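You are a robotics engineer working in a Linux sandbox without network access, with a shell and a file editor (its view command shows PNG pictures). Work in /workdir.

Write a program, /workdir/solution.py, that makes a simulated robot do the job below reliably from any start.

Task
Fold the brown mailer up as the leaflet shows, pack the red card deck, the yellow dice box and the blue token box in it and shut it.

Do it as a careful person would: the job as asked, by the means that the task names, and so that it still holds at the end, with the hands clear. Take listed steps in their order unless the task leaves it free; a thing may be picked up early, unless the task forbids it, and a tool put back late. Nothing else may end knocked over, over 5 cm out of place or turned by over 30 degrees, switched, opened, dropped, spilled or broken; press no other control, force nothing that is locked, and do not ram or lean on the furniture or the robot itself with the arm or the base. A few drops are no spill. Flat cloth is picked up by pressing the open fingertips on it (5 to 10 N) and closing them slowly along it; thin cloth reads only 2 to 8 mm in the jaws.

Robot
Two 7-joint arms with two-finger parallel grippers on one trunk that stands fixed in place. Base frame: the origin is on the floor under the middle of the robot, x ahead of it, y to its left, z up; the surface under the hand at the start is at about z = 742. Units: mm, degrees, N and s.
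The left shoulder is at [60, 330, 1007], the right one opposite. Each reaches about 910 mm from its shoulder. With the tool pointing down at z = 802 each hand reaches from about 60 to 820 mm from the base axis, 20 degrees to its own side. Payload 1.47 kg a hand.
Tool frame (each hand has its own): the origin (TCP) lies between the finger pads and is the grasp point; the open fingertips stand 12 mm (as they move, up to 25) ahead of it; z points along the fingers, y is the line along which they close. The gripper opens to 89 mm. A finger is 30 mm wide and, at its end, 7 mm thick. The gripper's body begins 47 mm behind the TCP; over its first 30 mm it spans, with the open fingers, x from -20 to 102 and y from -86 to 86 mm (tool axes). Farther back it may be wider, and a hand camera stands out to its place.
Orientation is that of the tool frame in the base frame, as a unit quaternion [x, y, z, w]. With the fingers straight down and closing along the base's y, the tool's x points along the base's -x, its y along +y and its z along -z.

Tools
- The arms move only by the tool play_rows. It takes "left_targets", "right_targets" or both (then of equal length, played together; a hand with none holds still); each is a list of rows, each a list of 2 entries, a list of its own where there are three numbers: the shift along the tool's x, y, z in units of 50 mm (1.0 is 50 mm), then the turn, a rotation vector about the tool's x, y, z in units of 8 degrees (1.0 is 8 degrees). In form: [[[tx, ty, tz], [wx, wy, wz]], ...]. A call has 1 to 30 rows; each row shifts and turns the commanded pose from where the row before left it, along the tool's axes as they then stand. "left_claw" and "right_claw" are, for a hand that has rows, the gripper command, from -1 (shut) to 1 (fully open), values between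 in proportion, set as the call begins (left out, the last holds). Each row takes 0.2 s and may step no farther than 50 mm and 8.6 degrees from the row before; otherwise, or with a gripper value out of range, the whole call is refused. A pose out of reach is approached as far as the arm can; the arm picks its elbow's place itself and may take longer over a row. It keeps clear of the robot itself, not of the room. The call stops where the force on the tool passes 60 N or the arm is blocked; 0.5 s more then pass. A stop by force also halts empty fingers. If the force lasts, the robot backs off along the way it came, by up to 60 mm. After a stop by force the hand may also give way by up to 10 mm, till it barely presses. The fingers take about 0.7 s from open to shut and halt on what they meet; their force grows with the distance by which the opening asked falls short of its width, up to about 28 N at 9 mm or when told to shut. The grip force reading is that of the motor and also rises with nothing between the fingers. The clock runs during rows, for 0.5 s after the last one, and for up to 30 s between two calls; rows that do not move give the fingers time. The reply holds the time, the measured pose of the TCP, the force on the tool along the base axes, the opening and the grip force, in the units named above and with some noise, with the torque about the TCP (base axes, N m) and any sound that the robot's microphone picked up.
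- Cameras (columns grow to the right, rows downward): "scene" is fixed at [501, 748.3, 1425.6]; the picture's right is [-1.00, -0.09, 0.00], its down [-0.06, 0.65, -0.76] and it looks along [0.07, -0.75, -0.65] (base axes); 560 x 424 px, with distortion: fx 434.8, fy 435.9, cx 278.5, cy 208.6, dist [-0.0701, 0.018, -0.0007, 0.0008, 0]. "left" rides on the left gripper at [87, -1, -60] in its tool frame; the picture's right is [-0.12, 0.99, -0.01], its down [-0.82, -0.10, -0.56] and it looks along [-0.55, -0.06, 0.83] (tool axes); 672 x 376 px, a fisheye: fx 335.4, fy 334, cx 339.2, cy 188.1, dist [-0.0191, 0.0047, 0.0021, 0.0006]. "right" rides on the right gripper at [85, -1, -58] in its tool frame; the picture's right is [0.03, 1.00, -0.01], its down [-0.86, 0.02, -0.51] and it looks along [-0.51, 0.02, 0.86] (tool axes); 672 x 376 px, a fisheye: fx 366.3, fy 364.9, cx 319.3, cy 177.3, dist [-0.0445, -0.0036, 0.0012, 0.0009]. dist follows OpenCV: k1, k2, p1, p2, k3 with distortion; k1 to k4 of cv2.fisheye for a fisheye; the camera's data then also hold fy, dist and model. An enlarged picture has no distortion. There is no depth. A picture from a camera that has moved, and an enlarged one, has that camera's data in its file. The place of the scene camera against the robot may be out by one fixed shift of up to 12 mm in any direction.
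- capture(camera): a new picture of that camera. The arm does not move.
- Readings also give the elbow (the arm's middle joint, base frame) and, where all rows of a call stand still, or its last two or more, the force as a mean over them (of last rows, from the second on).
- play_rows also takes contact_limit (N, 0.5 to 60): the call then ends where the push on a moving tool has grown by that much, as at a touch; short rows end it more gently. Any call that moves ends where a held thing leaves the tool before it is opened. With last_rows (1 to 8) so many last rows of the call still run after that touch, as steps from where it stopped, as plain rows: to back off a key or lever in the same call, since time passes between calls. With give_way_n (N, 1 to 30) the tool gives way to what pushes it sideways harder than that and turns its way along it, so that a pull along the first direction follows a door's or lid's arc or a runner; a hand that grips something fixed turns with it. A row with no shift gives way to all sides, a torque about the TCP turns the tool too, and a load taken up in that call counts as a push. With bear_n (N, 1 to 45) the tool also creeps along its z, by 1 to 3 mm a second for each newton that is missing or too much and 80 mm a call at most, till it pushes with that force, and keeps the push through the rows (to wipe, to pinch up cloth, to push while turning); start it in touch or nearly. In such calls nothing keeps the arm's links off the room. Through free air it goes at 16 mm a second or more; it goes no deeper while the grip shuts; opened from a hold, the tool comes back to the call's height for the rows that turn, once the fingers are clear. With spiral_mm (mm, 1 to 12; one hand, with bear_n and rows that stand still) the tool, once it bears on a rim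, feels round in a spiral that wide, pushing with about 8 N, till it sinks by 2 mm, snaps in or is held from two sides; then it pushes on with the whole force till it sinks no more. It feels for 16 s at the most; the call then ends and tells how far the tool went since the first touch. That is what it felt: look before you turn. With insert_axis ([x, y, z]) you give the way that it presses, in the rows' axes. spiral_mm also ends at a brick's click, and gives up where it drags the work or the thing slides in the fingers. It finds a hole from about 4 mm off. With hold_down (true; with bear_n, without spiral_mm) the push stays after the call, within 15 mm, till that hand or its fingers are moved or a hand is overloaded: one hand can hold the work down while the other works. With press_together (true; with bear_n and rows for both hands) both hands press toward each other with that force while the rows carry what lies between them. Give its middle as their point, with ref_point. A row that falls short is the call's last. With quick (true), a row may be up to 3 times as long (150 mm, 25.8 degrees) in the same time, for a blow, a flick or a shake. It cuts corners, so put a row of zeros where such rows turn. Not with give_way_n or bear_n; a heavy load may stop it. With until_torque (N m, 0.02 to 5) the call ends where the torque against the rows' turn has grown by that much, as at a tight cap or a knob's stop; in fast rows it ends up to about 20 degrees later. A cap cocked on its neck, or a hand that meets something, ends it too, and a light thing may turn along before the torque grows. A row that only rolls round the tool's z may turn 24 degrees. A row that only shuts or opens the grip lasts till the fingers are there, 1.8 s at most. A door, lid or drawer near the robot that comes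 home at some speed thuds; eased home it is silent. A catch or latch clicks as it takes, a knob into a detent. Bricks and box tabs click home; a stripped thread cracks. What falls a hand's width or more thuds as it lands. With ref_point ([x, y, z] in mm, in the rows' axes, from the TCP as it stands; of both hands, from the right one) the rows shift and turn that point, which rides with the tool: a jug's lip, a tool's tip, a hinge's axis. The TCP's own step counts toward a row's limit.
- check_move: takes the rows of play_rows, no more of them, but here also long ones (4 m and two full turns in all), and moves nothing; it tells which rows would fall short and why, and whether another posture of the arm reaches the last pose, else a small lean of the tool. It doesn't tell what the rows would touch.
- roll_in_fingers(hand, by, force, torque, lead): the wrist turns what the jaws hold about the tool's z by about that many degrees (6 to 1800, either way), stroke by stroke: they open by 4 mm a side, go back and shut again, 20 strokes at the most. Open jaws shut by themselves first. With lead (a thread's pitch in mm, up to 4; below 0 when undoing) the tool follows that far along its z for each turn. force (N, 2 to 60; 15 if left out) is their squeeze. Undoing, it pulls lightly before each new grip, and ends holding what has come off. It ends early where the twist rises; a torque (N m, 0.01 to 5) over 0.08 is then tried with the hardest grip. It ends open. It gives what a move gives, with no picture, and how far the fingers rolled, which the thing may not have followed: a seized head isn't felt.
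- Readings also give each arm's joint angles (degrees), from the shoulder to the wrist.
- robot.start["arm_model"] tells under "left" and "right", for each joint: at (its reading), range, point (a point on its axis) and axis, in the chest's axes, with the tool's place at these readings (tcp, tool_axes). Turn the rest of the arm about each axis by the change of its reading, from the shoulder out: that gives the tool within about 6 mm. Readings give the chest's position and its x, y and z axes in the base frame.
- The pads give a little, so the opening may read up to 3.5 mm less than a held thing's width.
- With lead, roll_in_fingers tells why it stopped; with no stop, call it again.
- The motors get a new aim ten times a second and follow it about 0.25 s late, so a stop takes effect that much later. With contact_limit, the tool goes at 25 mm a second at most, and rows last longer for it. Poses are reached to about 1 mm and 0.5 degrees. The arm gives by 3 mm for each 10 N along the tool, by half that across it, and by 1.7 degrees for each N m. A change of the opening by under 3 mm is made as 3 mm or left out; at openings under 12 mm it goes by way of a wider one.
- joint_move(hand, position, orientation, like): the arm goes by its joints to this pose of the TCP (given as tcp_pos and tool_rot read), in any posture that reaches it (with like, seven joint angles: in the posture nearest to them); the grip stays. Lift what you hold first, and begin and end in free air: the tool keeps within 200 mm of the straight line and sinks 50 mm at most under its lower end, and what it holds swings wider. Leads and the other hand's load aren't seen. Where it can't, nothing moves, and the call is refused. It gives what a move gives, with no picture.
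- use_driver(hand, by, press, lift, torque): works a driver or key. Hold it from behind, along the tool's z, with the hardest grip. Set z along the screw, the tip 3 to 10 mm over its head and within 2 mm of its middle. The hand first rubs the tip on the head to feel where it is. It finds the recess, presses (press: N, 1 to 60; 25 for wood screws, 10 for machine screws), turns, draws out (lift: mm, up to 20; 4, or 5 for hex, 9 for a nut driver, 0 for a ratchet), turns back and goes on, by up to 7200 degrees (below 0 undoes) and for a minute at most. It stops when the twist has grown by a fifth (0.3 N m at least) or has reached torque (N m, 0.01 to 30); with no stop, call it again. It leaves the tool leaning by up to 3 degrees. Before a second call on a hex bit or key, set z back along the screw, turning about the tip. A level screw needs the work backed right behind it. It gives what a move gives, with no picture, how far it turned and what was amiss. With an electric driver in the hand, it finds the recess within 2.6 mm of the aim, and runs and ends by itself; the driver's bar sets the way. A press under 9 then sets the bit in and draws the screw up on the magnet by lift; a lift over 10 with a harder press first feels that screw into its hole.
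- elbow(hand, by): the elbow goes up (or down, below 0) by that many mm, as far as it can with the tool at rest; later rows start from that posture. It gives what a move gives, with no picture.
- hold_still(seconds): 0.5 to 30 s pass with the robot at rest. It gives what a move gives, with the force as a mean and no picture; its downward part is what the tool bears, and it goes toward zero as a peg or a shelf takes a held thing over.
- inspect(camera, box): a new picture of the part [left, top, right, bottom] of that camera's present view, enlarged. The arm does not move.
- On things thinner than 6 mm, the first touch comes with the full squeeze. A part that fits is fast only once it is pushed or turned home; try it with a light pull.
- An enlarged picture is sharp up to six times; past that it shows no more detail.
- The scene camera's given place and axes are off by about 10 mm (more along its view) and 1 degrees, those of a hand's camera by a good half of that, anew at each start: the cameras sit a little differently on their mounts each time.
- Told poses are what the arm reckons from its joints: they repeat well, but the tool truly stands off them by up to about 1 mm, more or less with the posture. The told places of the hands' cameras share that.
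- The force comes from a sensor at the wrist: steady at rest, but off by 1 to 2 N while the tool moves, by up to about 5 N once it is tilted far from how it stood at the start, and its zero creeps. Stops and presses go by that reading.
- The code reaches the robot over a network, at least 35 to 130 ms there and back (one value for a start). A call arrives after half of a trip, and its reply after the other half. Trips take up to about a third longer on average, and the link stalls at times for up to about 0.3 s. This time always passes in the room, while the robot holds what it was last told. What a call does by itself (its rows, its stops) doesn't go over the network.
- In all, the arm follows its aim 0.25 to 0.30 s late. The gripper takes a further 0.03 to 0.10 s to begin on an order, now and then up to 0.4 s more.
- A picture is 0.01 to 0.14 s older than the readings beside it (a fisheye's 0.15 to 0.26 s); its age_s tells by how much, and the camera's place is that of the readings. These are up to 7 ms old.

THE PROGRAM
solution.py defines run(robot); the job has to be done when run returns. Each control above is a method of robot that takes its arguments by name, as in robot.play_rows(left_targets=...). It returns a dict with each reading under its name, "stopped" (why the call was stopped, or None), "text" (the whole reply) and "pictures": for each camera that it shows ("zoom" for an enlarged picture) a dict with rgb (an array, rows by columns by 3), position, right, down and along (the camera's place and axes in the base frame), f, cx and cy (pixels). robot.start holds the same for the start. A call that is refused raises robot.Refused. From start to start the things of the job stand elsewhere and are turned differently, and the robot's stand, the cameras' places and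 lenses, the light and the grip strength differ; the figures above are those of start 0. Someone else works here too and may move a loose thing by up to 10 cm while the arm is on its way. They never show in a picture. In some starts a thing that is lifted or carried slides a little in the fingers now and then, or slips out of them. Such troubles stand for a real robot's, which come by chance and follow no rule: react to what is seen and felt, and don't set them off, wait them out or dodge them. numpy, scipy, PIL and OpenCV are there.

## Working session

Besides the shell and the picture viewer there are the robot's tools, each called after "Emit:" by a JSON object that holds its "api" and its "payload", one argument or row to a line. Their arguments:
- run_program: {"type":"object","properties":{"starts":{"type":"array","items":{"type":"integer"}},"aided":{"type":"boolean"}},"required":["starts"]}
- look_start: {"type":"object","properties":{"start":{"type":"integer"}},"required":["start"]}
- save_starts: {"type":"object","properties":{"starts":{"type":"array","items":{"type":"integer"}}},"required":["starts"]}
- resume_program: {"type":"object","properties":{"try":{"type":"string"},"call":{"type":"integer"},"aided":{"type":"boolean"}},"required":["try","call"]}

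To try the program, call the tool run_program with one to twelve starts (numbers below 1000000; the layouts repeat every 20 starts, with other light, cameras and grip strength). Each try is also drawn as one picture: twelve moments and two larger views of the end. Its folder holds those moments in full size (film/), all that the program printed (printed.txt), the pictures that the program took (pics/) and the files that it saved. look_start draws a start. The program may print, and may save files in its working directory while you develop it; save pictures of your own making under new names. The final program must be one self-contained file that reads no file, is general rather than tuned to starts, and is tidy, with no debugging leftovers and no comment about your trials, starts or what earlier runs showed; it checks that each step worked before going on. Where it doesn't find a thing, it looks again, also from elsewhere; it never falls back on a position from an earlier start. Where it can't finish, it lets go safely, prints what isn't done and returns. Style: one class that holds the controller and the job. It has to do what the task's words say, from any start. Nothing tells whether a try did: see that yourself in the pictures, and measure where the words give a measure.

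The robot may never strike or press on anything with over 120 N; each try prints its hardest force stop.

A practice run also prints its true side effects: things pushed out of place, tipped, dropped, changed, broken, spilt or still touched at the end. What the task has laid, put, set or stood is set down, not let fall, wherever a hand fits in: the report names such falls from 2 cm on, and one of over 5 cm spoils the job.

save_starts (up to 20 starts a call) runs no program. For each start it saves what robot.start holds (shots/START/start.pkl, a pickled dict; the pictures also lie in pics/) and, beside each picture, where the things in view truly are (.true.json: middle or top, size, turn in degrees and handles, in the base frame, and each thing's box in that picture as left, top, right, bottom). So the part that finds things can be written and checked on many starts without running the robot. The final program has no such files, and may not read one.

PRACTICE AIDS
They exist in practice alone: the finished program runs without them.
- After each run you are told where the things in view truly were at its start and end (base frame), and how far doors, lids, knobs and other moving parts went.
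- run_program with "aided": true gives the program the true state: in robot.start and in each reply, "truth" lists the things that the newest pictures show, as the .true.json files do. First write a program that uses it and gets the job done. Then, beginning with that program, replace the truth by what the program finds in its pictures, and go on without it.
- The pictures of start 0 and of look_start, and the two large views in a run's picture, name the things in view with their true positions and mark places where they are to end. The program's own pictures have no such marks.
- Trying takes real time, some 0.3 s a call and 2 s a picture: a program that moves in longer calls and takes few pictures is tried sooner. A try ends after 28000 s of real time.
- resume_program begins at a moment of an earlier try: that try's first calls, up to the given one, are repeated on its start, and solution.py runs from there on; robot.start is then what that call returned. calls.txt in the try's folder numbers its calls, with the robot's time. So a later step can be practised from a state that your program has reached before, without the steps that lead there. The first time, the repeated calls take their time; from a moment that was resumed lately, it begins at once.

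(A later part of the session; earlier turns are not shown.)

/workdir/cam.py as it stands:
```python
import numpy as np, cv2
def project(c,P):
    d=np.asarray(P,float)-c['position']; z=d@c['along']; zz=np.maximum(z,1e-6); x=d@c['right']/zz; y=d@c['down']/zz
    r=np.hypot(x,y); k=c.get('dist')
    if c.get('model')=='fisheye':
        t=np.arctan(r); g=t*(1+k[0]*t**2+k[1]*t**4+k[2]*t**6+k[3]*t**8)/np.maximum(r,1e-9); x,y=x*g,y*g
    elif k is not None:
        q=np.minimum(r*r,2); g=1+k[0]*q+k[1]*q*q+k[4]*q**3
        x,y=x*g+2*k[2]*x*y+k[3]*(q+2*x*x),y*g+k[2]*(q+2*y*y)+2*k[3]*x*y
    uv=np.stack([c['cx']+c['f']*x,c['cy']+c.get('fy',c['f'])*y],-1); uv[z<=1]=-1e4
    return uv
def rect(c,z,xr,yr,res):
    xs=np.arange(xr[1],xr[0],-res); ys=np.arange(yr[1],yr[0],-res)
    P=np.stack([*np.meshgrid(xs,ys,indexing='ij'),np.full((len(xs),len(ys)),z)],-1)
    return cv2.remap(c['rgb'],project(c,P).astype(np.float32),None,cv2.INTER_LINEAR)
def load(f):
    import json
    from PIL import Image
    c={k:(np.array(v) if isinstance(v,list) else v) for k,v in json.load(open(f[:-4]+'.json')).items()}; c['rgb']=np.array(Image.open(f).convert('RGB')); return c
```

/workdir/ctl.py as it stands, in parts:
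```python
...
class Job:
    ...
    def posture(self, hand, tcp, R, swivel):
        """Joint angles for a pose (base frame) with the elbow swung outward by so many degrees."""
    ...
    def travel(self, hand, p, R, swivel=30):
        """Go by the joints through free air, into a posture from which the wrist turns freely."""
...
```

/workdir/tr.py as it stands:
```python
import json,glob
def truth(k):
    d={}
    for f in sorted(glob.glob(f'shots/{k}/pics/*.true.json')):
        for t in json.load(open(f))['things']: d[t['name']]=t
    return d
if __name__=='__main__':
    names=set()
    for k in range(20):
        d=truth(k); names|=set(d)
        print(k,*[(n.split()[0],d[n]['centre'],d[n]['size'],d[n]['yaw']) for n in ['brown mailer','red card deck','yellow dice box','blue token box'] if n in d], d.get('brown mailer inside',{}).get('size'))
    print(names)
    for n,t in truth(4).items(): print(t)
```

Emit:
{"api": "run_program", "payload": {
  "starts": [0,3,6,11,17],
  "aided": true
}}

```text
start 0: the program ran to its end; ended at 53 s after 36 calls; force stops 0; side effects: none; picture: runs/041_start0/film.png
truly, at the start (base frame, mm): brown mailer middle [495.0, 3.0, 743.0], turned -50.0 degrees; red card deck middle [476.0, 301.0, 750.0], turned -136.0 degrees; brown mailer inside top [498.0, 5.0, 745.0], turned -50.0 degrees; yellow dice box middle [572.0, -310.0, 750.0], turned -157.0 degrees; blue token box middle [754.0, -122.0, 749.0], turned -141.0 degrees; brown mailer left wall top middle [383.0, 138.0, 743.0], turned to 0.0 degrees (shut 90.0, open 0.0); brown mailer left back ear middle [490.0, 158.0, 743.0], turned to 0.0 degrees (shut 90.0, open 0.0); brown mailer left outer wall middle [408.0, 108.0, 743.0], turned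 to -0.0 degrees (shut 90.0, open 0.0); brown mailer left inner wall middle [358.0, 168.0, 743.0], turned to 0.0 degrees (shut 90.0, open 0.0); brown mailer left lid wing middle [569.0, 213.0, 743.0], turned to 0.0 degrees (shut 90.0, open 0.0); brown mailer left front ear middle [343.0, 37.0, 743.0], turned to -0.0 degrees (shut 90.0, open 0.0); brown mailer back wall middle [569.0, 64.0, 743.0], turned to -0.0 degrees (shut 90.0, open 0.0); brown mailer right front ear middle [499.0, -153.0, 743.0], turned to -0.0 degrees (shut 90.0, open 0.0); brown mailer front wall middle [420.0, -59.0, 743.0], turned to 0.0 degrees (shut 90.0, open 0.0); brown mailer lid middle [643.0, 125.0, 743.0], turned to -0.0 degrees (shut 90.0, open 0.0); brown mailer right outer wall middle [581.0, -102.0, 743.0], turned to -0.0 degrees (shut 90.0, open 0.0)
truly, at the end (base frame, mm): brown mailer middle [495.0, 3.0, 743.0], turned -50.0 degrees; red card deck middle [476.0, 301.0, 750.0], turned -136.0 degrees; brown mailer inside top [499.0, 5.0, 745.0], turned -50.0 degrees; yellow dice box middle [572.0, -310.0, 750.0], turned -157.0 degrees; blue token box middle [754.0, -122.0, 749.0], turned -141.0 degrees; brown mailer left inner wall middle [359.0, 168.0, 743.0], turned to -0.0 degrees (shut 90.0, open 0.0); brown mailer left wall top middle [384.0, 138.0, 743.0], turned to -0.0 degrees (shut 90.0, open 0.0); brown mailer left back ear middle [490.0, 158.0, 743.0], turned to 0.0 degrees (shut 90.0, open 0.0); brown mailer right front ear middle [500.0, -153.0, 743.0], turned to 0.0 degrees (shut 90.0, open 0.0); brown mailer left outer wall middle [409.0, 107.0, 743.0], turned to 0.0 degrees (shut 90.0, open 0.0); brown mailer front wall middle [421.0, -59.0, 743.0], turned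 to 0.0 degrees (shut 90.0, open 0.0); brown mailer left lid wing middle [570.0, 213.0, 743.0], turned to 0.0 degrees (shut 90.0, open 0.0); brown mailer left front ear middle [343.0, 37.0, 743.0], turned to 0.0 degrees (shut 90.0, open 0.0); brown mailer right outer wall middle [582.0, -102.0, 743.0], turned to 0.0 degrees (shut 90.0, open 0.0); brown mailer right wall top middle [607.0, -133.0, 743.0], turned to -0.0 degrees (shut 90.0, open 0.0); brown mailer back wall middle [570.0, 64.0, 743.0], turned to -0.0 degrees (shut 90.0, open 0.0)
truly, parts that move: brown mailer left wall top turns from 90 (shut) to 0 (open) degrees: 0 at the start, 0 to 0 on the way, -0 at the end; brown mailer left back ear turns from 90 (shut) to 0 (open) degrees: 0 at the start, 0 to 0 on the way, 0 at the end; brown mailer left outer wall turns from 90 (shut) to 0 (open) degrees: -0 at the start, -0 to -0 on the way, 0 at the end; brown mailer left inner wall turns from 90 (shut) to 0 (open) degrees: 0 at the start, 0 to 0 on the way, -0 at the end; brown mailer left lid wing turns from 90 (shut) to 0 (open) degrees: 0 at the start, 0 to 0 on the way, 0 at the end; brown mailer left front ear turns from 90 (shut) to 0 (open) degrees: -0 at the start, -0 to -0 on the way, 0 at the end; brown mailer back wall turns from 90 (shut) to 0 (open) degrees: -0 at the start, -0 to -0 on the way, -0 at the end; brown mailer right front ear turns from 90 (shut) to 0 (open) degrees: -0 at the start, -0 to -0 on the way, 0 at the end
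rest 1 10.7 [ -98.    32.7  132.7  115.4  -23.3   88.4 -128. ] [  80.   462.1 1272.9]
in 1 13.8 [-60.4  26.8  84.2 105.6   1.5  60.  -70.2] [ 173.1  423.  1265.8]
far 1 18.1 [-33.7  24.7  72.5  96.1 -39.1  63.   47.9] [ 201.6  363.9 1267.1]
touch [495.30020006   3.2585587  744.10040012] [0.1 0.  0.4] 742.0 stopped in row 12 (left hand): the force on the tool changed by as much as was asked; the commanded pose now lies on the row's line, as far along as the tool got
bear [495.63551048   2.99396872 743.90025007] [-1.16  1.09  4.97]
rest -1 32.6 [ -96.8   32.5  132.4  115.1  -23.3   88.2 -127.3] [  83.2 -461.  1273. ]
in -1 35.7 [-58.7  26.3  82.9 105.2   2.2  60.1 -70.3] [ 174.9 -418.9 1266.9]
far -1 40.0 [-31.8  24.6  71.1  95.5 -39.1  63.3  48.3] [ 202.9 -360.1 1266.1]
touch [495.37072122   2.9        743.90010003] [-0.3  0.   0.4] 742.0 stopped in row 11 (right hand): the force on the tool changed by as much as was asked; the commanded pose now lies on the row's line, as far along as the tool got
bear [495.94144158   3.4        743.80040012] [-1.29 -1.12  4.99]

start 3: the program ran to its end; ended at 57 s after 36 calls; force stops 0; side effects: none; picture: runs/041_start3/film.png
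truly, at the start (base frame, mm): brown mailer middle [553.0, -158.0, 743.0], turned -100.0 degrees; red card deck middle [626.0, -414.0, 749.0], turned 124.0 degrees; brown mailer inside top [557.0, -159.0, 745.0], turned -100.0 degrees; yellow dice box middle [468.0, -482.0, 750.0], turned -12.0 degrees; blue token box middle [826.0, 52.0, 750.0], turned -38.0 degrees; brown mailer right inner wall middle [516.0, -359.0, 743.0], turned to 0.0 degrees (shut 90.0, open 0.0); brown mailer left front ear middle [485.0, -29.0, 743.0], turned to -0.0 degrees (shut 90.0, open 0.0); brown mailer right wall top middle [523.0, -322.0, 743.0], turned to 0.0 degrees (shut 90.0, open 0.0); brown mailer right front ear middle [444.0, -256.0, 743.0], turned to -0.0 degrees (shut 90.0, open 0.0); brown mailer right outer wall middle [530.0, -284.0, 743.0], turned to -0.0 degrees (shut 90.0, open 0.0); brown mailer front wall middle [464.0, -142.0, 743.0], turned to 0.0 degrees (shut 90.0, open 0.0); brown mailer left wall top middle [582.0, 6.0, 743.0], turned to 0.0 degrees (shut 90.0, open 0.0); brown mailer left outer wall middle [576.0, -32.0, 743.0], turned to -0.0 degrees (shut 90.0, open 0.0); brown mailer left inner wall middle [589.0, 43.0, 743.0], turned to 0.0 degrees (shut 90.0, open 0.0); energy drink can middle [411.0, -677.0, 803.0], turned 9.0 degrees; brown mailer right back ear middle [620.0, -288.0, 743.0], turned to 0.0 degrees (shut 90.0, open 0.0)
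truly, at the end (base frame, mm): brown mailer middle [553.0, -158.0, 743.0], turned -100.0 degrees; red card deck middle [626.0, -414.0, 749.0], turned 124.0 degrees; brown mailer inside top [557.0, -159.0, 745.0], turned -100.0 degrees; yellow dice box middle [468.0, -482.0, 750.0], turned -12.0 degrees; blue token box middle [826.0, 52.0, 750.0], turned -38.0 degrees; brown mailer right front ear middle [445.0, -256.0, 743.0], turned to 0.0 degrees (shut 90.0, open 0.0); brown mailer right wall top middle [524.0, -322.0, 743.0], turned to -0.0 degrees (shut 90.0, open 0.0); brown mailer right inner wall middle [517.0, -359.0, 743.0], turned to -0.0 degrees (shut 90.0, open 0.0); brown mailer right outer wall middle [530.0, -285.0, 743.0], turned to 0.0 degrees (shut 90.0, open 0.0); brown mailer left front ear middle [486.0, -29.0, 743.0], turned to 0.0 degrees (shut 90.0, open 0.0); brown mailer front wall middle [464.0, -142.0, 743.0], turned to 0.0 degrees (shut 90.0, open 0.0); brown mailer left inner wall middle [590.0, 42.0, 743.0], turned to -0.0 degrees (shut 90.0, open 0.0); brown mailer left wall top middle [583.0, 5.0, 743.0], turned to -0.0 degrees (shut 90.0, open 0.0); brown mailer right back ear middle [621.0, -288.0, 743.0], turned to 0.0 degrees (shut 90.0, open 0.0); brown mailer left outer wall middle [576.0, -32.0, 743.0], turned to 0.0 degrees (shut 90.0, open 0.0); brown mailer back wall middle [643.0, -175.0, 743.0], turned to -0.0 degrees (shut 90.0, open 0.0)
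truly, parts that move: brown mailer right inner wall turns from 90 (shut) to 0 (open) degrees: 0 at the start, 0 to 0 on the way, -0 at the end; brown mailer left front ear turns from 90 (shut) to 0 (open) degrees: -0 at the start, -0 to -0 on the way, 0 at the end; brown mailer right wall top turns from 90 (shut) to 0 (open) degrees: 0 at the start, 0 to 0 on the way, -0 at the end; brown mailer right front ear turns from 90 (shut) to 0 (open) degrees: -0 at the start, -0 to -0 on the way, 0 at the end; brown mailer right outer wall turns from 90 (shut) to 0 (open) degrees: -0 at the start, -0 to -0 on the way, 0 at the end; brown mailer front wall turns from 90 (shut) to 0 (open) degrees: 0 at the start, 0 to 0 on the way, 0 at the end; brown mailer left wall top turns from 90 (shut) to 0 (open) degrees: 0 at the start, 0 to 0 on the way, -0 at the end; brown mailer left outer wall turns from 90 (shut) to 0 (open) degrees: -0 at the start, -0 to -0 on the way, 0 at the end
rest 1 12.3 [ -71.5   28.4  119.8  107.5  -24.1   87.8 -116.3] [ 139.8  426.1 1277. ]
in 1 15.5 [-37.4  27.6  72.5  99.3  -0.5  56.2 -60.6] [ 209.1  381.1 1259.2]
far 1 19.9 [ -5.1  31.4  56.6  80.5 -42.6  69.8  55.1] [ 240.  302. 1242.]
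touch [ 554.1 -157.8  744. ] [ 0.1 -0.1  0. ] 742.0 stopped in row 11 (left hand): the force on the tool changed by as much as was asked; the commanded pose now lies on the row's line, as far along as the tool got
bear [ 554.80608151 -158.6353605   743.90025007] [-0.33  0.75  4.28]
rest -1 35.7 [-116.6   35.2  136.8  118.3  -23.2   89.1 -142.3] [  31.  -469.1 1268.9]
in -1 39.0 [-74.5  26.2  87.  106.2   3.6  66.4 -80.7] [ 146.1 -443.  1269. ]
far -1 43.5 [-60.6  23.1  88.1 105.3 -36.8  58.9  39. ] [ 162.8 -405.9 1276. ]
touch [ 553.93536064 -157.86463936  744.00005002] [-0.1  0.6  0.6] 742.0 stopped in row 11 (right hand): the force on the tool changed by as much as was asked; the commanded pose now lies on the row's line, as far along as the tool got
bear [ 553.97072122 -157.8         743.90010003] [-1.84 -0.62  4.77]

start 6: the program ran to its end; ended at 56 s after 36 calls; force stops 0; side effects: none; picture: runs/041_start6/film.png
truly, at the start (base frame, mm): brown mailer middle [466.0, -199.0, 747.0], turned -112.0 degrees; red card deck middle [525.0, -533.0, 753.0], turned -69.0 degrees; brown mailer inside top [470.0, -201.0, 748.0], turned -112.0 degrees; yellow dice box middle [788.0, 15.0, 753.0], turned 160.0 degrees; blue token box middle [556.0, -422.0, 753.0], turned -21.0 degrees; brown mailer left front ear middle [423.0, -50.0, 747.0], turned to -0.0 degrees (shut 90.0, open 0.0); brown mailer left wall top middle [529.0, -41.0, 747.0], turned to 0.0 degrees (shut 90.0, open 0.0); brown mailer left outer wall middle [515.0, -76.0, 747.0], turned to 0.0 degrees (shut 90.0, open 0.0); brown mailer left inner wall middle [543.0, -7.0, 747.0], turned to 0.0 degrees (shut 90.0, open 0.0); brown mailer front wall middle [377.0, -164.0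, 747.0], turned to 0.0 degrees (shut 90.0, open 0.0); brown mailer left back ear middle [599.0, -121.0, 747.0], turned to 0.0 degrees (shut 90.0, open 0.0); brown mailer right inner wall middle [388.0, -391.0, 747.0], turned to 0.0 degrees (shut 90.0, open 0.0); brown mailer back wall middle [555.0, -235.0, 747.0], turned to -0.0 degrees (shut 90.0, open 0.0); brown mailer right wall top middle [402.0, -357.0, 747.0], turned to 0.0 degrees (shut 90.0, open 0.0); brown mailer right outer wall middle [416.0, -322.0, 747.0], turned to 0.0 degrees (shut 90.0, open 0.0); brown mailer right back ear middle [508.0, -348.0, 747.0], turned to 0.0 degrees (shut 90.0, open 0.0)
truly, at the end (base frame, mm): brown mailer middle [466.0, -200.0, 747.0], turned -112.0 degrees; red card deck middle [525.0, -533.0, 753.0], turned -69.0 degrees; brown mailer inside top [471.0, -201.0, 748.0], turned -112.0 degrees; yellow dice box middle [788.0, 15.0, 753.0], turned 160.0 degrees; blue token box middle [556.0, -422.0, 753.0], turned -21.0 degrees; brown mailer right outer wall middle [417.0, -323.0, 747.0], turned to 0.0 degrees (shut 90.0, open 0.0); brown mailer right wall top middle [403.0, -358.0, 747.0], turned to -0.0 degrees (shut 90.0, open 0.0); brown mailer right inner wall middle [390.0, -392.0, 747.0], turned to -0.0 degrees (shut 90.0, open 0.0); brown mailer right front ear middle [333.0, -278.0, 747.0], turned to 0.0 degrees (shut 90.0, open 0.0); brown mailer right back ear middle [509.0, -348.0, 747.0], turned to 0.0 degrees (shut 90.0, open 0.0); brown mailer front wall middle [378.0, -164.0, 747.0], turned to 0.0 degrees (shut 90.0, open 0.0); brown mailer back wall middle [556.0, -235.0, 747.0], turned to -0.0 degrees (shut 90.0, open 0.0); brown mailer left front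 ear middle [424.0, -51.0, 747.0], turned to 0.0 degrees (shut 90.0, open 0.0); brown mailer left inner wall middle [543.0, -7.0, 747.0], turned to -0.0 degrees (shut 90.0, open 0.0); brown mailer left wall top middle [530.0, -42.0, 747.0], turned to -0.0 degrees (shut 90.0, open 0.0); brown mailer right lid wing middle [601.0, -375.0, 747.0], turned to 0.0 degrees (shut 90.0, open 0.0)
truly, parts that move: brown mailer left front ear turns from 90 (shut) to 0 (open) degrees: -0 at the start, -0 to -0 on the way, 0 at the end; brown mailer left wall top turns from 90 (shut) to 0 (open) degrees: 0 at the start, 0 to 0 on the way, -0 at the end; brown mailer left outer wall turns from 90 (shut) to 0 (open) degrees: 0 at the start, 0 to 0 on the way, 0 at the end; brown mailer left inner wall turns from 90 (shut) to 0 (open) degrees: 0 at the start, 0 to 0 on the way, -0 at the end; brown mailer front wall turns from 90 (shut) to 0 (open) degrees: 0 at the start, 0 to 0 on the way, 0 at the end; brown mailer left back ear turns from 90 (shut) to 0 (open) degrees: 0 at the start, 0 to 0 on the way, 0 at the end; brown mailer right inner wall turns from 90 (shut) to 0 (open) degrees: 0 at the start, 0 to 0 on the way, -0 at the end; brown mailer back wall turns from 90 (shut) to 0 (open) degrees: -0 at the start, -0 to -0 on the way, -0 at the end
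rest 1 11.8 [ -71.4   28.1  119.9  107.   -24.    88.2 -116.4] [ 140.   424.8 1278. ]
in 1 15.0 [-37.4  27.4  72.5  99.   -0.3  56.4 -60.5] [ 209.   381.  1259.9]
far 1 19.4 [ -3.7  30.2  54.1  80.3 -40.7  69.3  54. ] [ 236.   298.9 1245. ]
touch [ 467.2 -198.9  747.4] [-0.2  0.5  1.1] 745.0 stopped in row 11 (left hand): the force on the tool changed by as much as was asked; the commanded pose now lies on the row's line, as far along as the tool got
bear [ 467.27071994 -199.19969992  747.40010003] [-0.16  1.12  4.02]
rest -1 34.5 [-116.3   34.9  136.8  117.6  -23.    89.5 -142.4] [  31.9 -468.  1269.1]
in -1 37.9 [-74.9  26.3  87.5 106.    3.4  66.6 -80.2] [ 145.1 -444.1 1269.1]
far -1 42.3 [-60.4  23.1  88.  104.7 -36.6  59.4  38.7] [ 163.1 -404.8 1275.9]
touch [ 466.20020006 -199.1414413   747.70040012] [-0.1 -0.1  0.7] 745.0 stopped in row 10 (right hand): the force on the tool changed by as much as was asked; the commanded pose now lies on the row's line, as far along as the tool got
bear [ 466.60010003 -199.17072107  747.50010003] [-1.25 -0.41  5.04]

start 11: the program ran to its end; ended at 53 s after 36 calls; force stops 0; side effects: none; picture: runs/041_start11/film.png
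truly, at the start (base frame, mm): brown mailer middle [588.0, -18.0, 738.0], turned -118.0 degrees; red card deck middle [704.0, 298.0, 744.0], turned 112.0 degrees; brown mailer inside top [591.0, -20.0, 739.0], turned -118.0 degrees; yellow dice box middle [849.0, -301.0, 744.0], turned 179.0 degrees; blue token box middle [671.0, -403.0, 745.0], turned 51.0 degrees; brown mailer left front ear middle [565.0, 125.0, 738.0], turned to -0.0 degrees (shut 90.0, open 0.0); brown mailer front wall middle [509.0, 24.0, 738.0], turned to 0.0 degrees (shut 90.0, open 0.0); brown mailer right inner wall middle [490.0, -201.0, 738.0], turned to 0.0 degrees (shut 90.0, open 0.0); brown mailer right wall top middle [508.0, -167.0, 738.0], turned to 0.0 degrees (shut 90.0, open 0.0); brown mailer left outer wall middle [649.0, 97.0, 738.0], turned to -0.0 degrees (shut 90.0, open 0.0); brown mailer right outer wall middle [527.0, -133.0, 738.0], turned to -0.0 degrees (shut 90.0, open 0.0); brown mailer right front ear middle [456.0, -78.0, 738.0], turned to -0.0 degrees (shut 90.0, open 0.0); brown mailer left wall top middle [668.0, 131.0, 738.0], turned to 0.0 degrees (shut 90.0, open 0.0); brown mailer left inner wall middle [686.0, 165.0, 738.0], turned to 0.0 degrees (shut 90.0, open 0.0); brown mailer right back ear middle [612.0, -161.0, 738.0], turned to 0.0 degrees (shut 90.0, open 0.0); brown mailer left back ear middle [720.0, 42.0, 738.0], turned to 0.0 degrees (shut 90.0, open 0.0)
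truly, at the end (base frame, mm): brown mailer middle [588.0, -18.0, 738.0], turned -118.0 degrees; red card deck middle [704.0, 298.0, 744.0], turned 112.0 degrees; brown mailer inside top [591.0, -20.0, 739.0], turned -118.0 degrees; yellow dice box middle [849.0, -301.0, 744.0], turned 179.0 degrees; blue token box middle [671.0, -403.0, 745.0], turned 51.0 degrees; brown mailer right inner wall middle [490.0, -201.0, 738.0], turned to 0.0 degrees (shut 90.0, open 0.0); brown mailer right wall top middle [508.0, -167.0, 738.0], turned to 0.0 degrees (shut 90.0, open 0.0); brown mailer right outer wall middle [527.0, -133.0, 738.0], turned to -0.0 degrees (shut 90.0, open 0.0); brown mailer right front ear middle [456.0, -78.0, 738.0], turned to -0.0 degrees (shut 90.0, open 0.0); brown mailer left front ear middle [565.0, 125.0, 738.0], turned to -0.0 degrees (shut 90.0, open 0.0); brown mailer front wall middle [509.0, 24.0, 738.0], turned to 0.0 degrees (shut 90.0, open 0.0); brown mailer right back ear middle [612.0, -161.0, 738.0], turned to 0.0 degrees (shut 90.0, open 0.0); brown mailer left outer wall middle [649.0, 97.0, 738.0], turned to -0.0 degrees (shut 90.0, open 0.0); brown mailer left wall top middle [668.0, 131.0, 738.0], turned to -0.0 degrees (shut 90.0, open 0.0); brown mailer left inner wall middle [686.0, 165.0, 738.0], turned to 0.0 degrees (shut 90.0, open 0.0); brown mailer right lid wing middle [693.0, -198.0, 738.0], turned to 0.0 degrees (shut 90.0, open 0.0)
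truly, parts that move: brown mailer left front ear turns from 90 (shut) to 0 (open) degrees: -0 at the start, -0 to -0 on the way, -0 at the end; brown mailer front wall turns from 90 (shut) to 0 (open) degrees: 0 at the start, 0 to 0 on the way, 0 at the end; brown mailer right inner wall turns from 90 (shut) to 0 (open) degrees: 0 at the start, 0 to 0 on the way, 0 at the end; brown mailer right wall top turns from 90 (shut) to 0 (open) degrees: 0 at the start, 0 to 0 on the way, 0 at the end; brown mailer left outer wall turns from 90 (shut) to 0 (open) degrees: -0 at the start, -0 to -0 on the way, -0 at the end; brown mailer right outer wall turns from 90 (shut) to 0 (open) degrees: -0 at the start, -0 to -0 on the way, -0 at the end; brown mailer right front ear turns from 90 (shut) to 0 (open) degrees: -0 at the start, -0 to -0 on the way, -0 at the end; brown mailer left wall top turns from 90 (shut) to 0 (open) degrees: 0 at the start, 0 to 0 on the way, -0 at the end
rest 1 10.5 [ -93.2   32.2  130.8  115.2  -23.9   87.4 -125.2] [  92.9  459.  1273.1]
in 1 13.6 [-55.6  26.6  81.4 105.4   1.6  58.3 -68.8] [ 181.1  414.9 1265.9]
far 1 17.9 [-27.6  25.3  68.3  94.4 -39.7  63.1  50.1] [ 209.1  353.1 1263. ]
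touch [588.4 -17.9 738.5] [-0.3 -0.1  0.1] 736.0 stopped in row 11 (left hand): the force on the tool changed by as much as was asked; the commanded pose now lies on the row's line, as far along as the tool got
bear [588.5        -18.02927878 738.30010003] [-2.12  1.83  4.88]
rest -1 32.5 [-101.2   33.5  133.5  117.1  -23.5   87.6 -130.3] [  72.1 -467.  1271. ]
in -1 35.6 [-62.4  26.6  84.1 106.5   2.1  60.4 -72.4] [ 169.1 -426.  1267.1]
far -1 39.9 [-38.7  25.1  75.8  98.5 -39.8  62.   47.4] [ 198.1 -374.7 1267.1]
touch [587.9 -18.3 738.9] [0.3 0.3 0.4] 736.0 stopped in row 11 (right hand): the force on the tool changed by as much as was asked; the commanded pose now lies on the row's line, as far along as the tool got
bear [587.9        -18.37072122 738.80010003] [-1.78 -1.36  4.91]

start 17: the program crashed; ended at 42 s after 30 calls; force stops 0; side effects: none; picture: runs/041_start17/film.png
truly, at the start (base frame, mm): brown mailer middle [566.0, 239.0, 732.0], turned -90.0 degrees; red card deck middle [739.0, 499.0, 739.0], turned 95.0 degrees; brown mailer inside top [570.0, 239.0, 734.0], turned -90.0 degrees; yellow dice box middle [832.0, 37.0, 739.0], turned -87.0 degrees; blue token box middle [657.0, -134.0, 739.0], turned 168.0 degrees; brown mailer left front ear middle [475.0, 364.0, 732.0], turned to -0.0 degrees (shut 90.0, open 0.0); brown mailer right inner wall middle [567.0, 17.0, 732.0], turned to 0.0 degrees (shut 90.0, open 0.0); brown mailer front wall middle [474.0, 239.0, 732.0], turned to -0.0 degrees (shut 90.0, open 0.0); brown mailer right wall top middle [566.0, 57.0, 732.0], turned to 0.0 degrees (shut 90.0, open 0.0); brown mailer right front ear middle [475.0, 113.0, 732.0], turned to -0.0 degrees (shut 90.0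, open 0.0); brown mailer right outer wall middle [566.0, 97.0, 732.0], turned to -0.0 degrees (shut 90.0, open 0.0); brown mailer left outer wall middle [566.0, 380.0, 732.0], turned to -0.0 degrees (shut 90.0, open 0.0); brown mailer left wall top middle [565.0, 421.0, 732.0], turned to 0.0 degrees (shut 90.0, open 0.0); brown mailer left inner wall middle [565.0, 461.0, 732.0], turned to 0.0 degrees (shut 90.0, open 0.0); brown mailer right back ear middle [657.0, 113.0, 732.0], turned to 0.0 degrees (shut 90.0, open 0.0); brown mailer left back ear middle [657.0, 365.0, 732.0], turned to 0.0 degrees (shut 90.0, open 0.0)
truly, at the end (base frame, mm): brown mailer middle [566.0, 239.0, 732.0], turned -90.0 degrees; red card deck middle [739.0, 499.0, 739.0], turned 95.0 degrees; brown mailer inside top [570.0, 239.0, 734.0], turned -90.0 degrees; yellow dice box middle [832.0, 37.0, 739.0], turned -87.0 degrees; blue token box middle [657.0, -134.0, 739.0], turned 168.0 degrees; brown mailer right inner wall middle [567.0, 17.0, 732.0], turned to -0.0 degrees (shut 90.0, open 0.0); brown mailer right wall top middle [567.0, 57.0, 732.0], turned to -0.0 degrees (shut 90.0, open 0.0); brown mailer right outer wall middle [567.0, 97.0, 732.0], turned to 0.0 degrees (shut 90.0, open 0.0); brown mailer right back ear middle [658.0, 113.0, 732.0], turned to 0.0 degrees (shut 90.0, open 0.0); brown mailer right front ear middle [476.0, 113.0, 732.0], turned to 0.0 degrees (shut 90.0, open 0.0); brown mailer right lid wing middle [750.0, 118.0, 732.0], turned to 0.0 degrees (shut 90.0, open 0.0); brown mailer left front ear middle [475.0, 364.0, 732.0], turned to 0.0 degrees (shut 90.0, open 0.0); brown mailer front wall middle [474.0, 238.0, 732.0], turned to 0.0 degrees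 (shut 90.0, open 0.0); brown mailer left outer wall middle [566.0, 380.0, 732.0], turned to 0.0 degrees (shut 90.0, open 0.0); brown mailer back wall middle [659.0, 239.0, 732.0], turned to -0.0 degrees (shut 90.0, open 0.0); brown mailer left wall top middle [566.0, 421.0, 732.0], turned to -0.0 degrees (shut 90.0, open 0.0)
truly, parts that move: brown mailer left front ear turns from 90 (shut) to 0 (open) degrees: -0 at the start, -0 to -0 on the way, 0 at the end; brown mailer right inner wall turns from 90 (shut) to 0 (open) degrees: 0 at the start, 0 to 0 on the way, -0 at the end; brown mailer front wall turns from 90 (shut) to 0 (open) degrees: -0 at the start, -0 to -0 on the way, 0 at the end; brown mailer right wall top turns from 90 (shut) to 0 (open) degrees: 0 at the start, 0 to 0 on the way, -0 at the end; brown mailer right front ear turns from 90 (shut) to 0 (open) degrees: -0 at the start, -0 to -0 on the way, 0 at the end; brown mailer right outer wall turns from 90 (shut) to 0 (open) degrees: -0 at the start, -0 to -0 on the way, 0 at the end; brown mailer left outer wall turns from 90 (shut) to 0 (open) degrees: -0 at the start, -0 to -0 on the way, 0 at the end; brown mailer left wall top turns from 90 (shut) to 0 (open) degrees: 0 at the start, 0 to 0 on the way, -0 at the end
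rest 1 12.5 [-117.1   35.5  136.6  120.3  -23.6   87.3 -142.3] [  29.1  470.1 1268. ]
in 1 15.7 [-74.   26.8  86.3 107.5   2.9  64.8 -80.8] [ 147.9  446.1 1267. ]
far 1 20.0 [-59.9  24.9  87.7 106.2 -39.2  58.5  40.4] [ 168.1  412.1 1272. ]
touch [566.47072122 238.7        733.10010003] [ 0.1 -0.4  0.5] 731.0 stopped in row 11 (left hand): the force on the tool changed by as much as was asked; the commanded pose now lies on the row's line, as far along as the tool got
bear [566.63536064 238.63536064 733.00005002] [-1.67  0.43  4.81]
rest -1 34.8 [ -72.    28.8  119.9  109.7  -24.9   85.9 -115.5] [ 140.1 -428.2 1276.1]
in -1 37.9 [-37.3  28.   72.  100.8  -0.6  54.4 -61. ] [ 210.9 -382.  1258.1]
far -1 42.2 [ -4.9  31.   55.1  82.2 -42.1  67.8  55.4] [ 240.  -302.1 1243. ]
Traceback (most recent call last):
  File "solution.py", line 224, in run
    s.travel(h,p+150*Z,R); s.move({h:(p+20*Z,R)}); s.go({h:(p-10*Z,R)},step=2,contact_limit=3); print('touch',s.tip(h),s.force(h),table,s.now['stopped'])
    ~~~~~~~~^^^^^^^^^^^^^
  File "solution.py", line 199, in travel
    self.now = self.robot.joint_move(hand=NAME[hand], position=tcp.tolist(), like=like.tolist(),
               ~~~~~~~~~~~~~~~~~~~~~^^^^^^^^^^^^^^^^^^^^^^^^^^^^^^^^^^^^^^^^^^^^^^^^^^^^^^^^^^^^
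Refused: it found no way there; nothing moved
```

```bash
cd /workdir
python3 - <<'E'
import pickle,cv2,numpy as np
D=pickle.load(open('runs/041_start11/data.pkl','rb'))
print([(v['name'],v['tag'],v['rgb'].shape) for v in D['views']]); print({k:v for k,v in D['views'][3].items() if k not in('rgb','now')}); print({k:v for k,v in D['views'][0].items() if k not in('rgb','now')})
V=[v['rgb'] for v in D['views'] if v['tag'] in('rest','in','far')]
cv2.imwrite('v/a.png',np.vstack([np.hstack(V[:3]),np.hstack(V[3:])])[...,::-1])
E
```

```text
[('left', 'rest', (376, 672, 3)), ('left', 'in', (376, 672, 3)), ('left', 'far', (376, 672, 3)), ('left', 'zoom', (672, 672, 3)), ('left', 'zoom', (672, 672, 3)), ('left', 'zoom', (672, 672, 3)), ('left', 'zoom', (672, 672, 3)), ('right', 'rest', (376, 672, 3)), ('right', 'in', (376, 672, 3)), ('right', 'far', (376, 672, 3)), ('scene', 'scene', (424, 560, 3))]
{'position': array([ 679.1,   72.3, 1129.8]), 'right': array([-0.0147, -0.9999,  0.0082]), 'down': array([-0.9862,  0.0158,  0.1644]), 'along': array([-0.1645, -0.0057, -0.9863]), 'f': 660.9, 'cx': 661.8, 'cy': 604.4, 'age_s': 0.192, 'name': 'left', 'tag': 'zoom'}
{'position': array([ 327.4,  173.8, 1142.7]), 'right': array([-0.1811,  0.9834,  0.0122]), 'down': array([0.8572, 0.1517, 0.4922]), 'along': array([ 0.4822,  0.0996, -0.8704]), 'f': 341.5, 'cx': 331.4, 'cy': 189.3, 'fy': 340.1, 'dist': array([-0.0289, -0.0053,  0.0016, -0.0003]), 'model': 'fisheye', 'age_s': 0.178, 'name': 'left', 'tag': 'rest'}
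```

View /workdir/v/a.png

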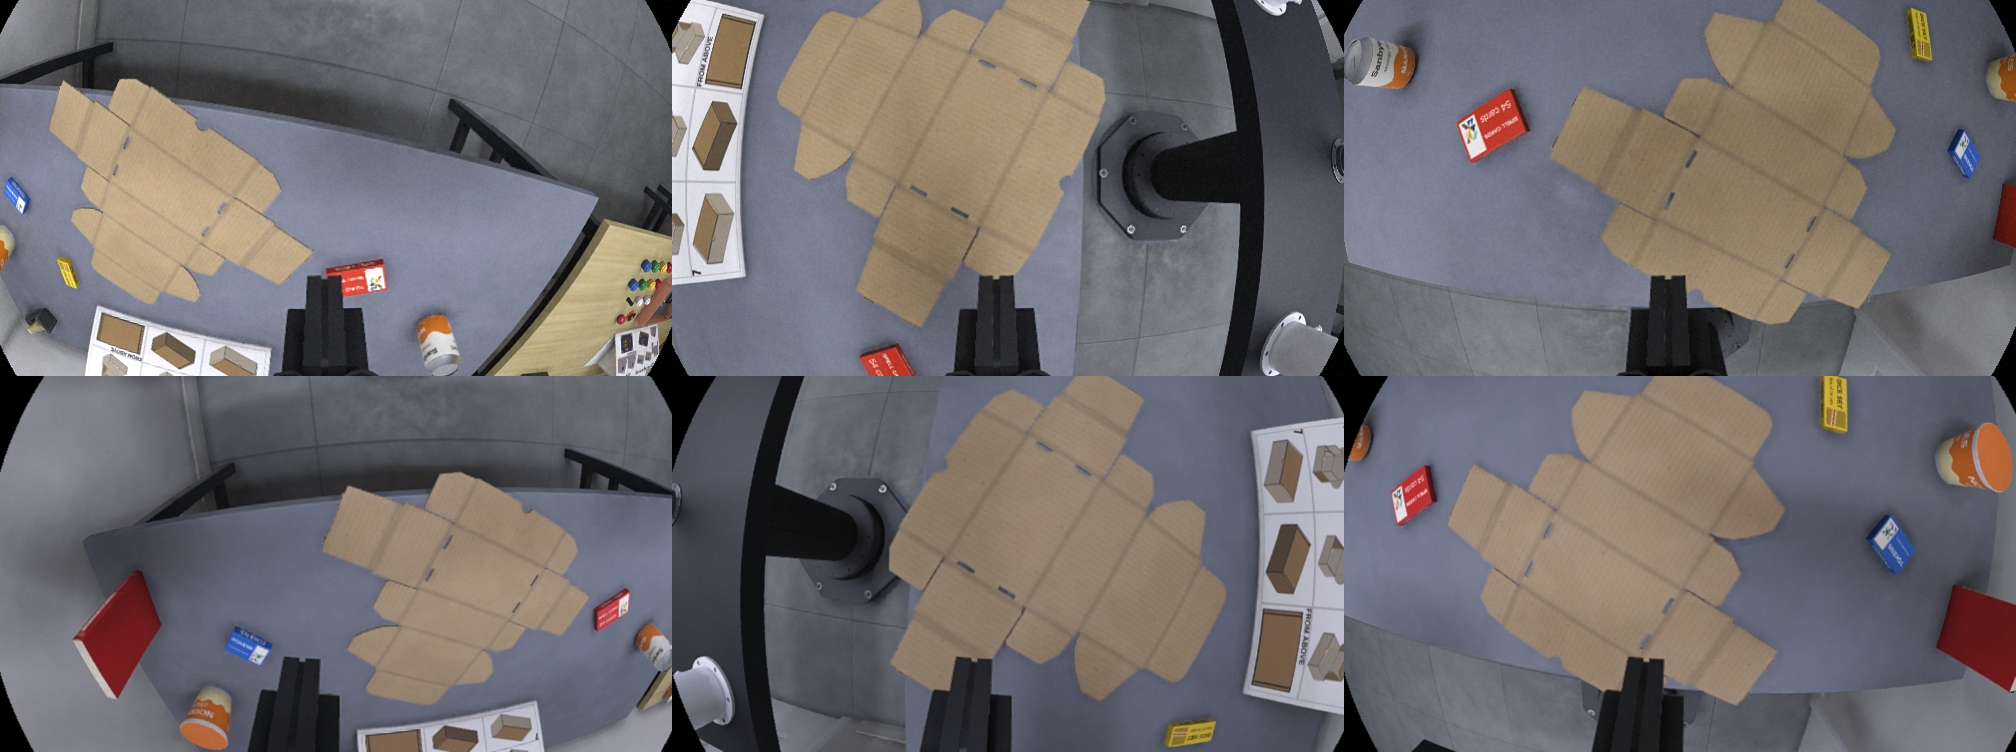

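```bash
cd /workdir && python3 - <<'E'
import pickle,numpy as np,cv2
from tr import truth
from cam import project
from scipy.spatial.transform import Rotation as Rot
np.set_printoptions(precision=2,suppress=True,linewidth=200)
out={}
for k in range(20):
    st=pickle.load(open(f'shots/{k}/start.pkl','rb')); T=truth(k)
    for n,c in st['pictures'].items():
        c={a:(np.array(b) if isinstance(b,list) else b) for a,b in c.items()}
        g=np.log(cv2.GaussianBlur(c['rgb'].astype(np.float32),(0,0),.8)+12); ab=np.stack([g[...,0]-g[...,1],g[...,1]-g[...,2]],-1)
        grey=np.median(ab[(c['rgb'].max(2)>50)&(np.abs(ab).sum(2)<.35)],0); ab-=grey; out.setdefault('grey',[]).append(grey)
        for name in('brown mailer','red card deck','yellow dice box','blue token box'):
            t=T[name]; R=Rot.from_euler('z',t['yaw'],degrees=True).as_matrix()
            P=np.array(t['centre'])+np.c_[np.random.uniform(-.3,.3,(200,2))*t['size'][:2],np.full(200,t['size'][2]/2 if name[1]!='r' else 0)]@R.T
            uv=project(c,P).round().astype(int); ok=(uv>0).all(1)&(uv<ab.shape[1::-1]).all(1)
            if ok.all():
                v=ab[uv[:,1],uv[:,0]]; v=v[np.abs(v).sum(1)>.25]
                if len(v)>100: out.setdefault(name,[]).append(np.median(v,0))
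for n,v in out.items():
    v=np.array(v); print(n,len(v),'a',np.percentile(v[:,0],[0,10,50,90,100]),'b',np.percentile(v[:,1],[0,10,50,90,100]),'hue',np.percentile(np.degrees(np.arctan2(v[:,1],v[:,0])),[0,10,50,90,100]).round(),'sat',np.percentile(np.hypot(*v.T),[0,10,50,90,100]))
for k in range(20):
    T=truth(k); print(k,T['brown mailer']['size'][:2],[T[n]['size'] for n in('red card deck','yellow dice box','blue token box')])
E
```

```text
grey 60 a [-0.11 -0.04 -0.    0.06  0.11] b [-0.13 -0.04  0.02  0.08  0.13] hue [-176. -121.   37.  133.  173.] sat [0.01 0.02 0.05 0.11 0.13]
brown mailer 60 a [0.12 0.14 0.16 0.18 0.2 ] b [0.18 0.2  0.25 0.31 0.35] hue [49. 52. 58. 63. 65.] sat [0.23 0.25 0.31 0.35 0.38]
red card deck 55 a [0.44 0.57 0.8  1.   1.27] b [-0.12 -0.05  0.06  0.2   0.37] hue [-7. -3.  6. 17. 20.] sat [0.44 0.59 0.81 1.04 1.27]
yellow dice box 51 a [0.09 0.12 0.15 0.19 0.22] b [0.55 0.77 0.94 1.18 1.41] hue [69. 78. 81. 83. 85.] sat [0.57 0.78 0.95 1.2  1.41]
blue token box 43 a [-0.49 -0.44 -0.33 -0.23 -0.21] b [-0.55 -0.48 -0.41 -0.35 -0.32] hue [-141. -135. -129. -123. -119.] sat [0.39 0.43 0.55 0.64 0.7 ]
0 [199.0, 121.0] [[89.0, 57.0, 16.0], [79.0, 34.0, 17.0], [68.0, 47.0, 16.0]]
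1 [194.0, 108.0] [[97.0, 62.0, 17.0], [84.0, 36.0, 15.0], [69.0, 48.0, 16.0]]
2 [208.0, 116.0] [[97.0, 62.0, 16.0], [90.0, 39.0, 17.0], [76.0, 53.0, 16.0]]
3 [187.0, 112.0] [[88.0, 56.0, 15.0], [78.0, 33.0, 17.0], [71.0, 49.0, 16.0]]
4 [182.0, 123.0] [[92.0, 59.0, 16.0], [85.0, 36.0, 17.0], [75.0, 52.0, 17.0]]
5 [216.0, 122.0] [[94.0, 60.0, 17.0], [89.0, 38.0, 15.0], [77.0, 54.0, 16.0]]
6 [197.0, 124.0] [[93.0, 60.0, 15.0], [87.0, 37.0, 15.0], [73.0, 50.0, 15.0]]
7 [187.0, 125.0] [[84.0, 54.0, 17.0], [87.0, 37.0, 17.0], [71.0, 49.0, 17.0]]
8 [202.0, 125.0] [[88.0, 57.0, 15.0], [86.0, 37.0, 16.0], [76.0, 52.0, 15.0]]
9 [193.0, 112.0] [[93.0, 60.0, 16.0], [89.0, 38.0, 16.0], [77.0, 53.0, 16.0]]
10 [209.0, 108.0] [[85.0, 55.0, 15.0], [82.0, 35.0, 15.0], [73.0, 51.0, 16.0]]
11 [188.0, 107.0] [[93.0, 60.0, 15.0], [78.0, 33.0, 15.0], [68.0, 47.0, 17.0]]
12 [200.0, 110.0] [[93.0, 60.0, 15.0], [85.0, 36.0, 15.0], [70.0, 48.0, 16.0]]
13 [216.0, 115.0] [[93.0, 60.0, 17.0], [88.0, 38.0, 16.0], [69.0, 48.0, 17.0]]
14 [195.0, 108.0] [[91.0, 59.0, 16.0], [80.0, 34.0, 15.0], [73.0, 51.0, 16.0]]
15 [182.0, 118.0] [[84.0, 54.0, 17.0], [90.0, 39.0, 16.0], [69.0, 48.0, 17.0]]
16 [197.0, 118.0] [[93.0, 60.0, 17.0], [82.0, 35.0, 16.0], [76.0, 53.0, 16.0]]
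17 [208.0, 110.0] [[88.0, 57.0, 16.0], [90.0, 38.0, 17.0], [70.0, 49.0, 17.0]]
18 [203.0, 110.0] [[96.0, 62.0, 15.0], [90.0, 39.0, 15.0], [68.0, 47.0, 17.0]]
19 [189.0, 124.0] [[87.0, 56.0, 15.0], [90.0, 39.0, 15.0], [78.0, 54.0, 16.0]]
```

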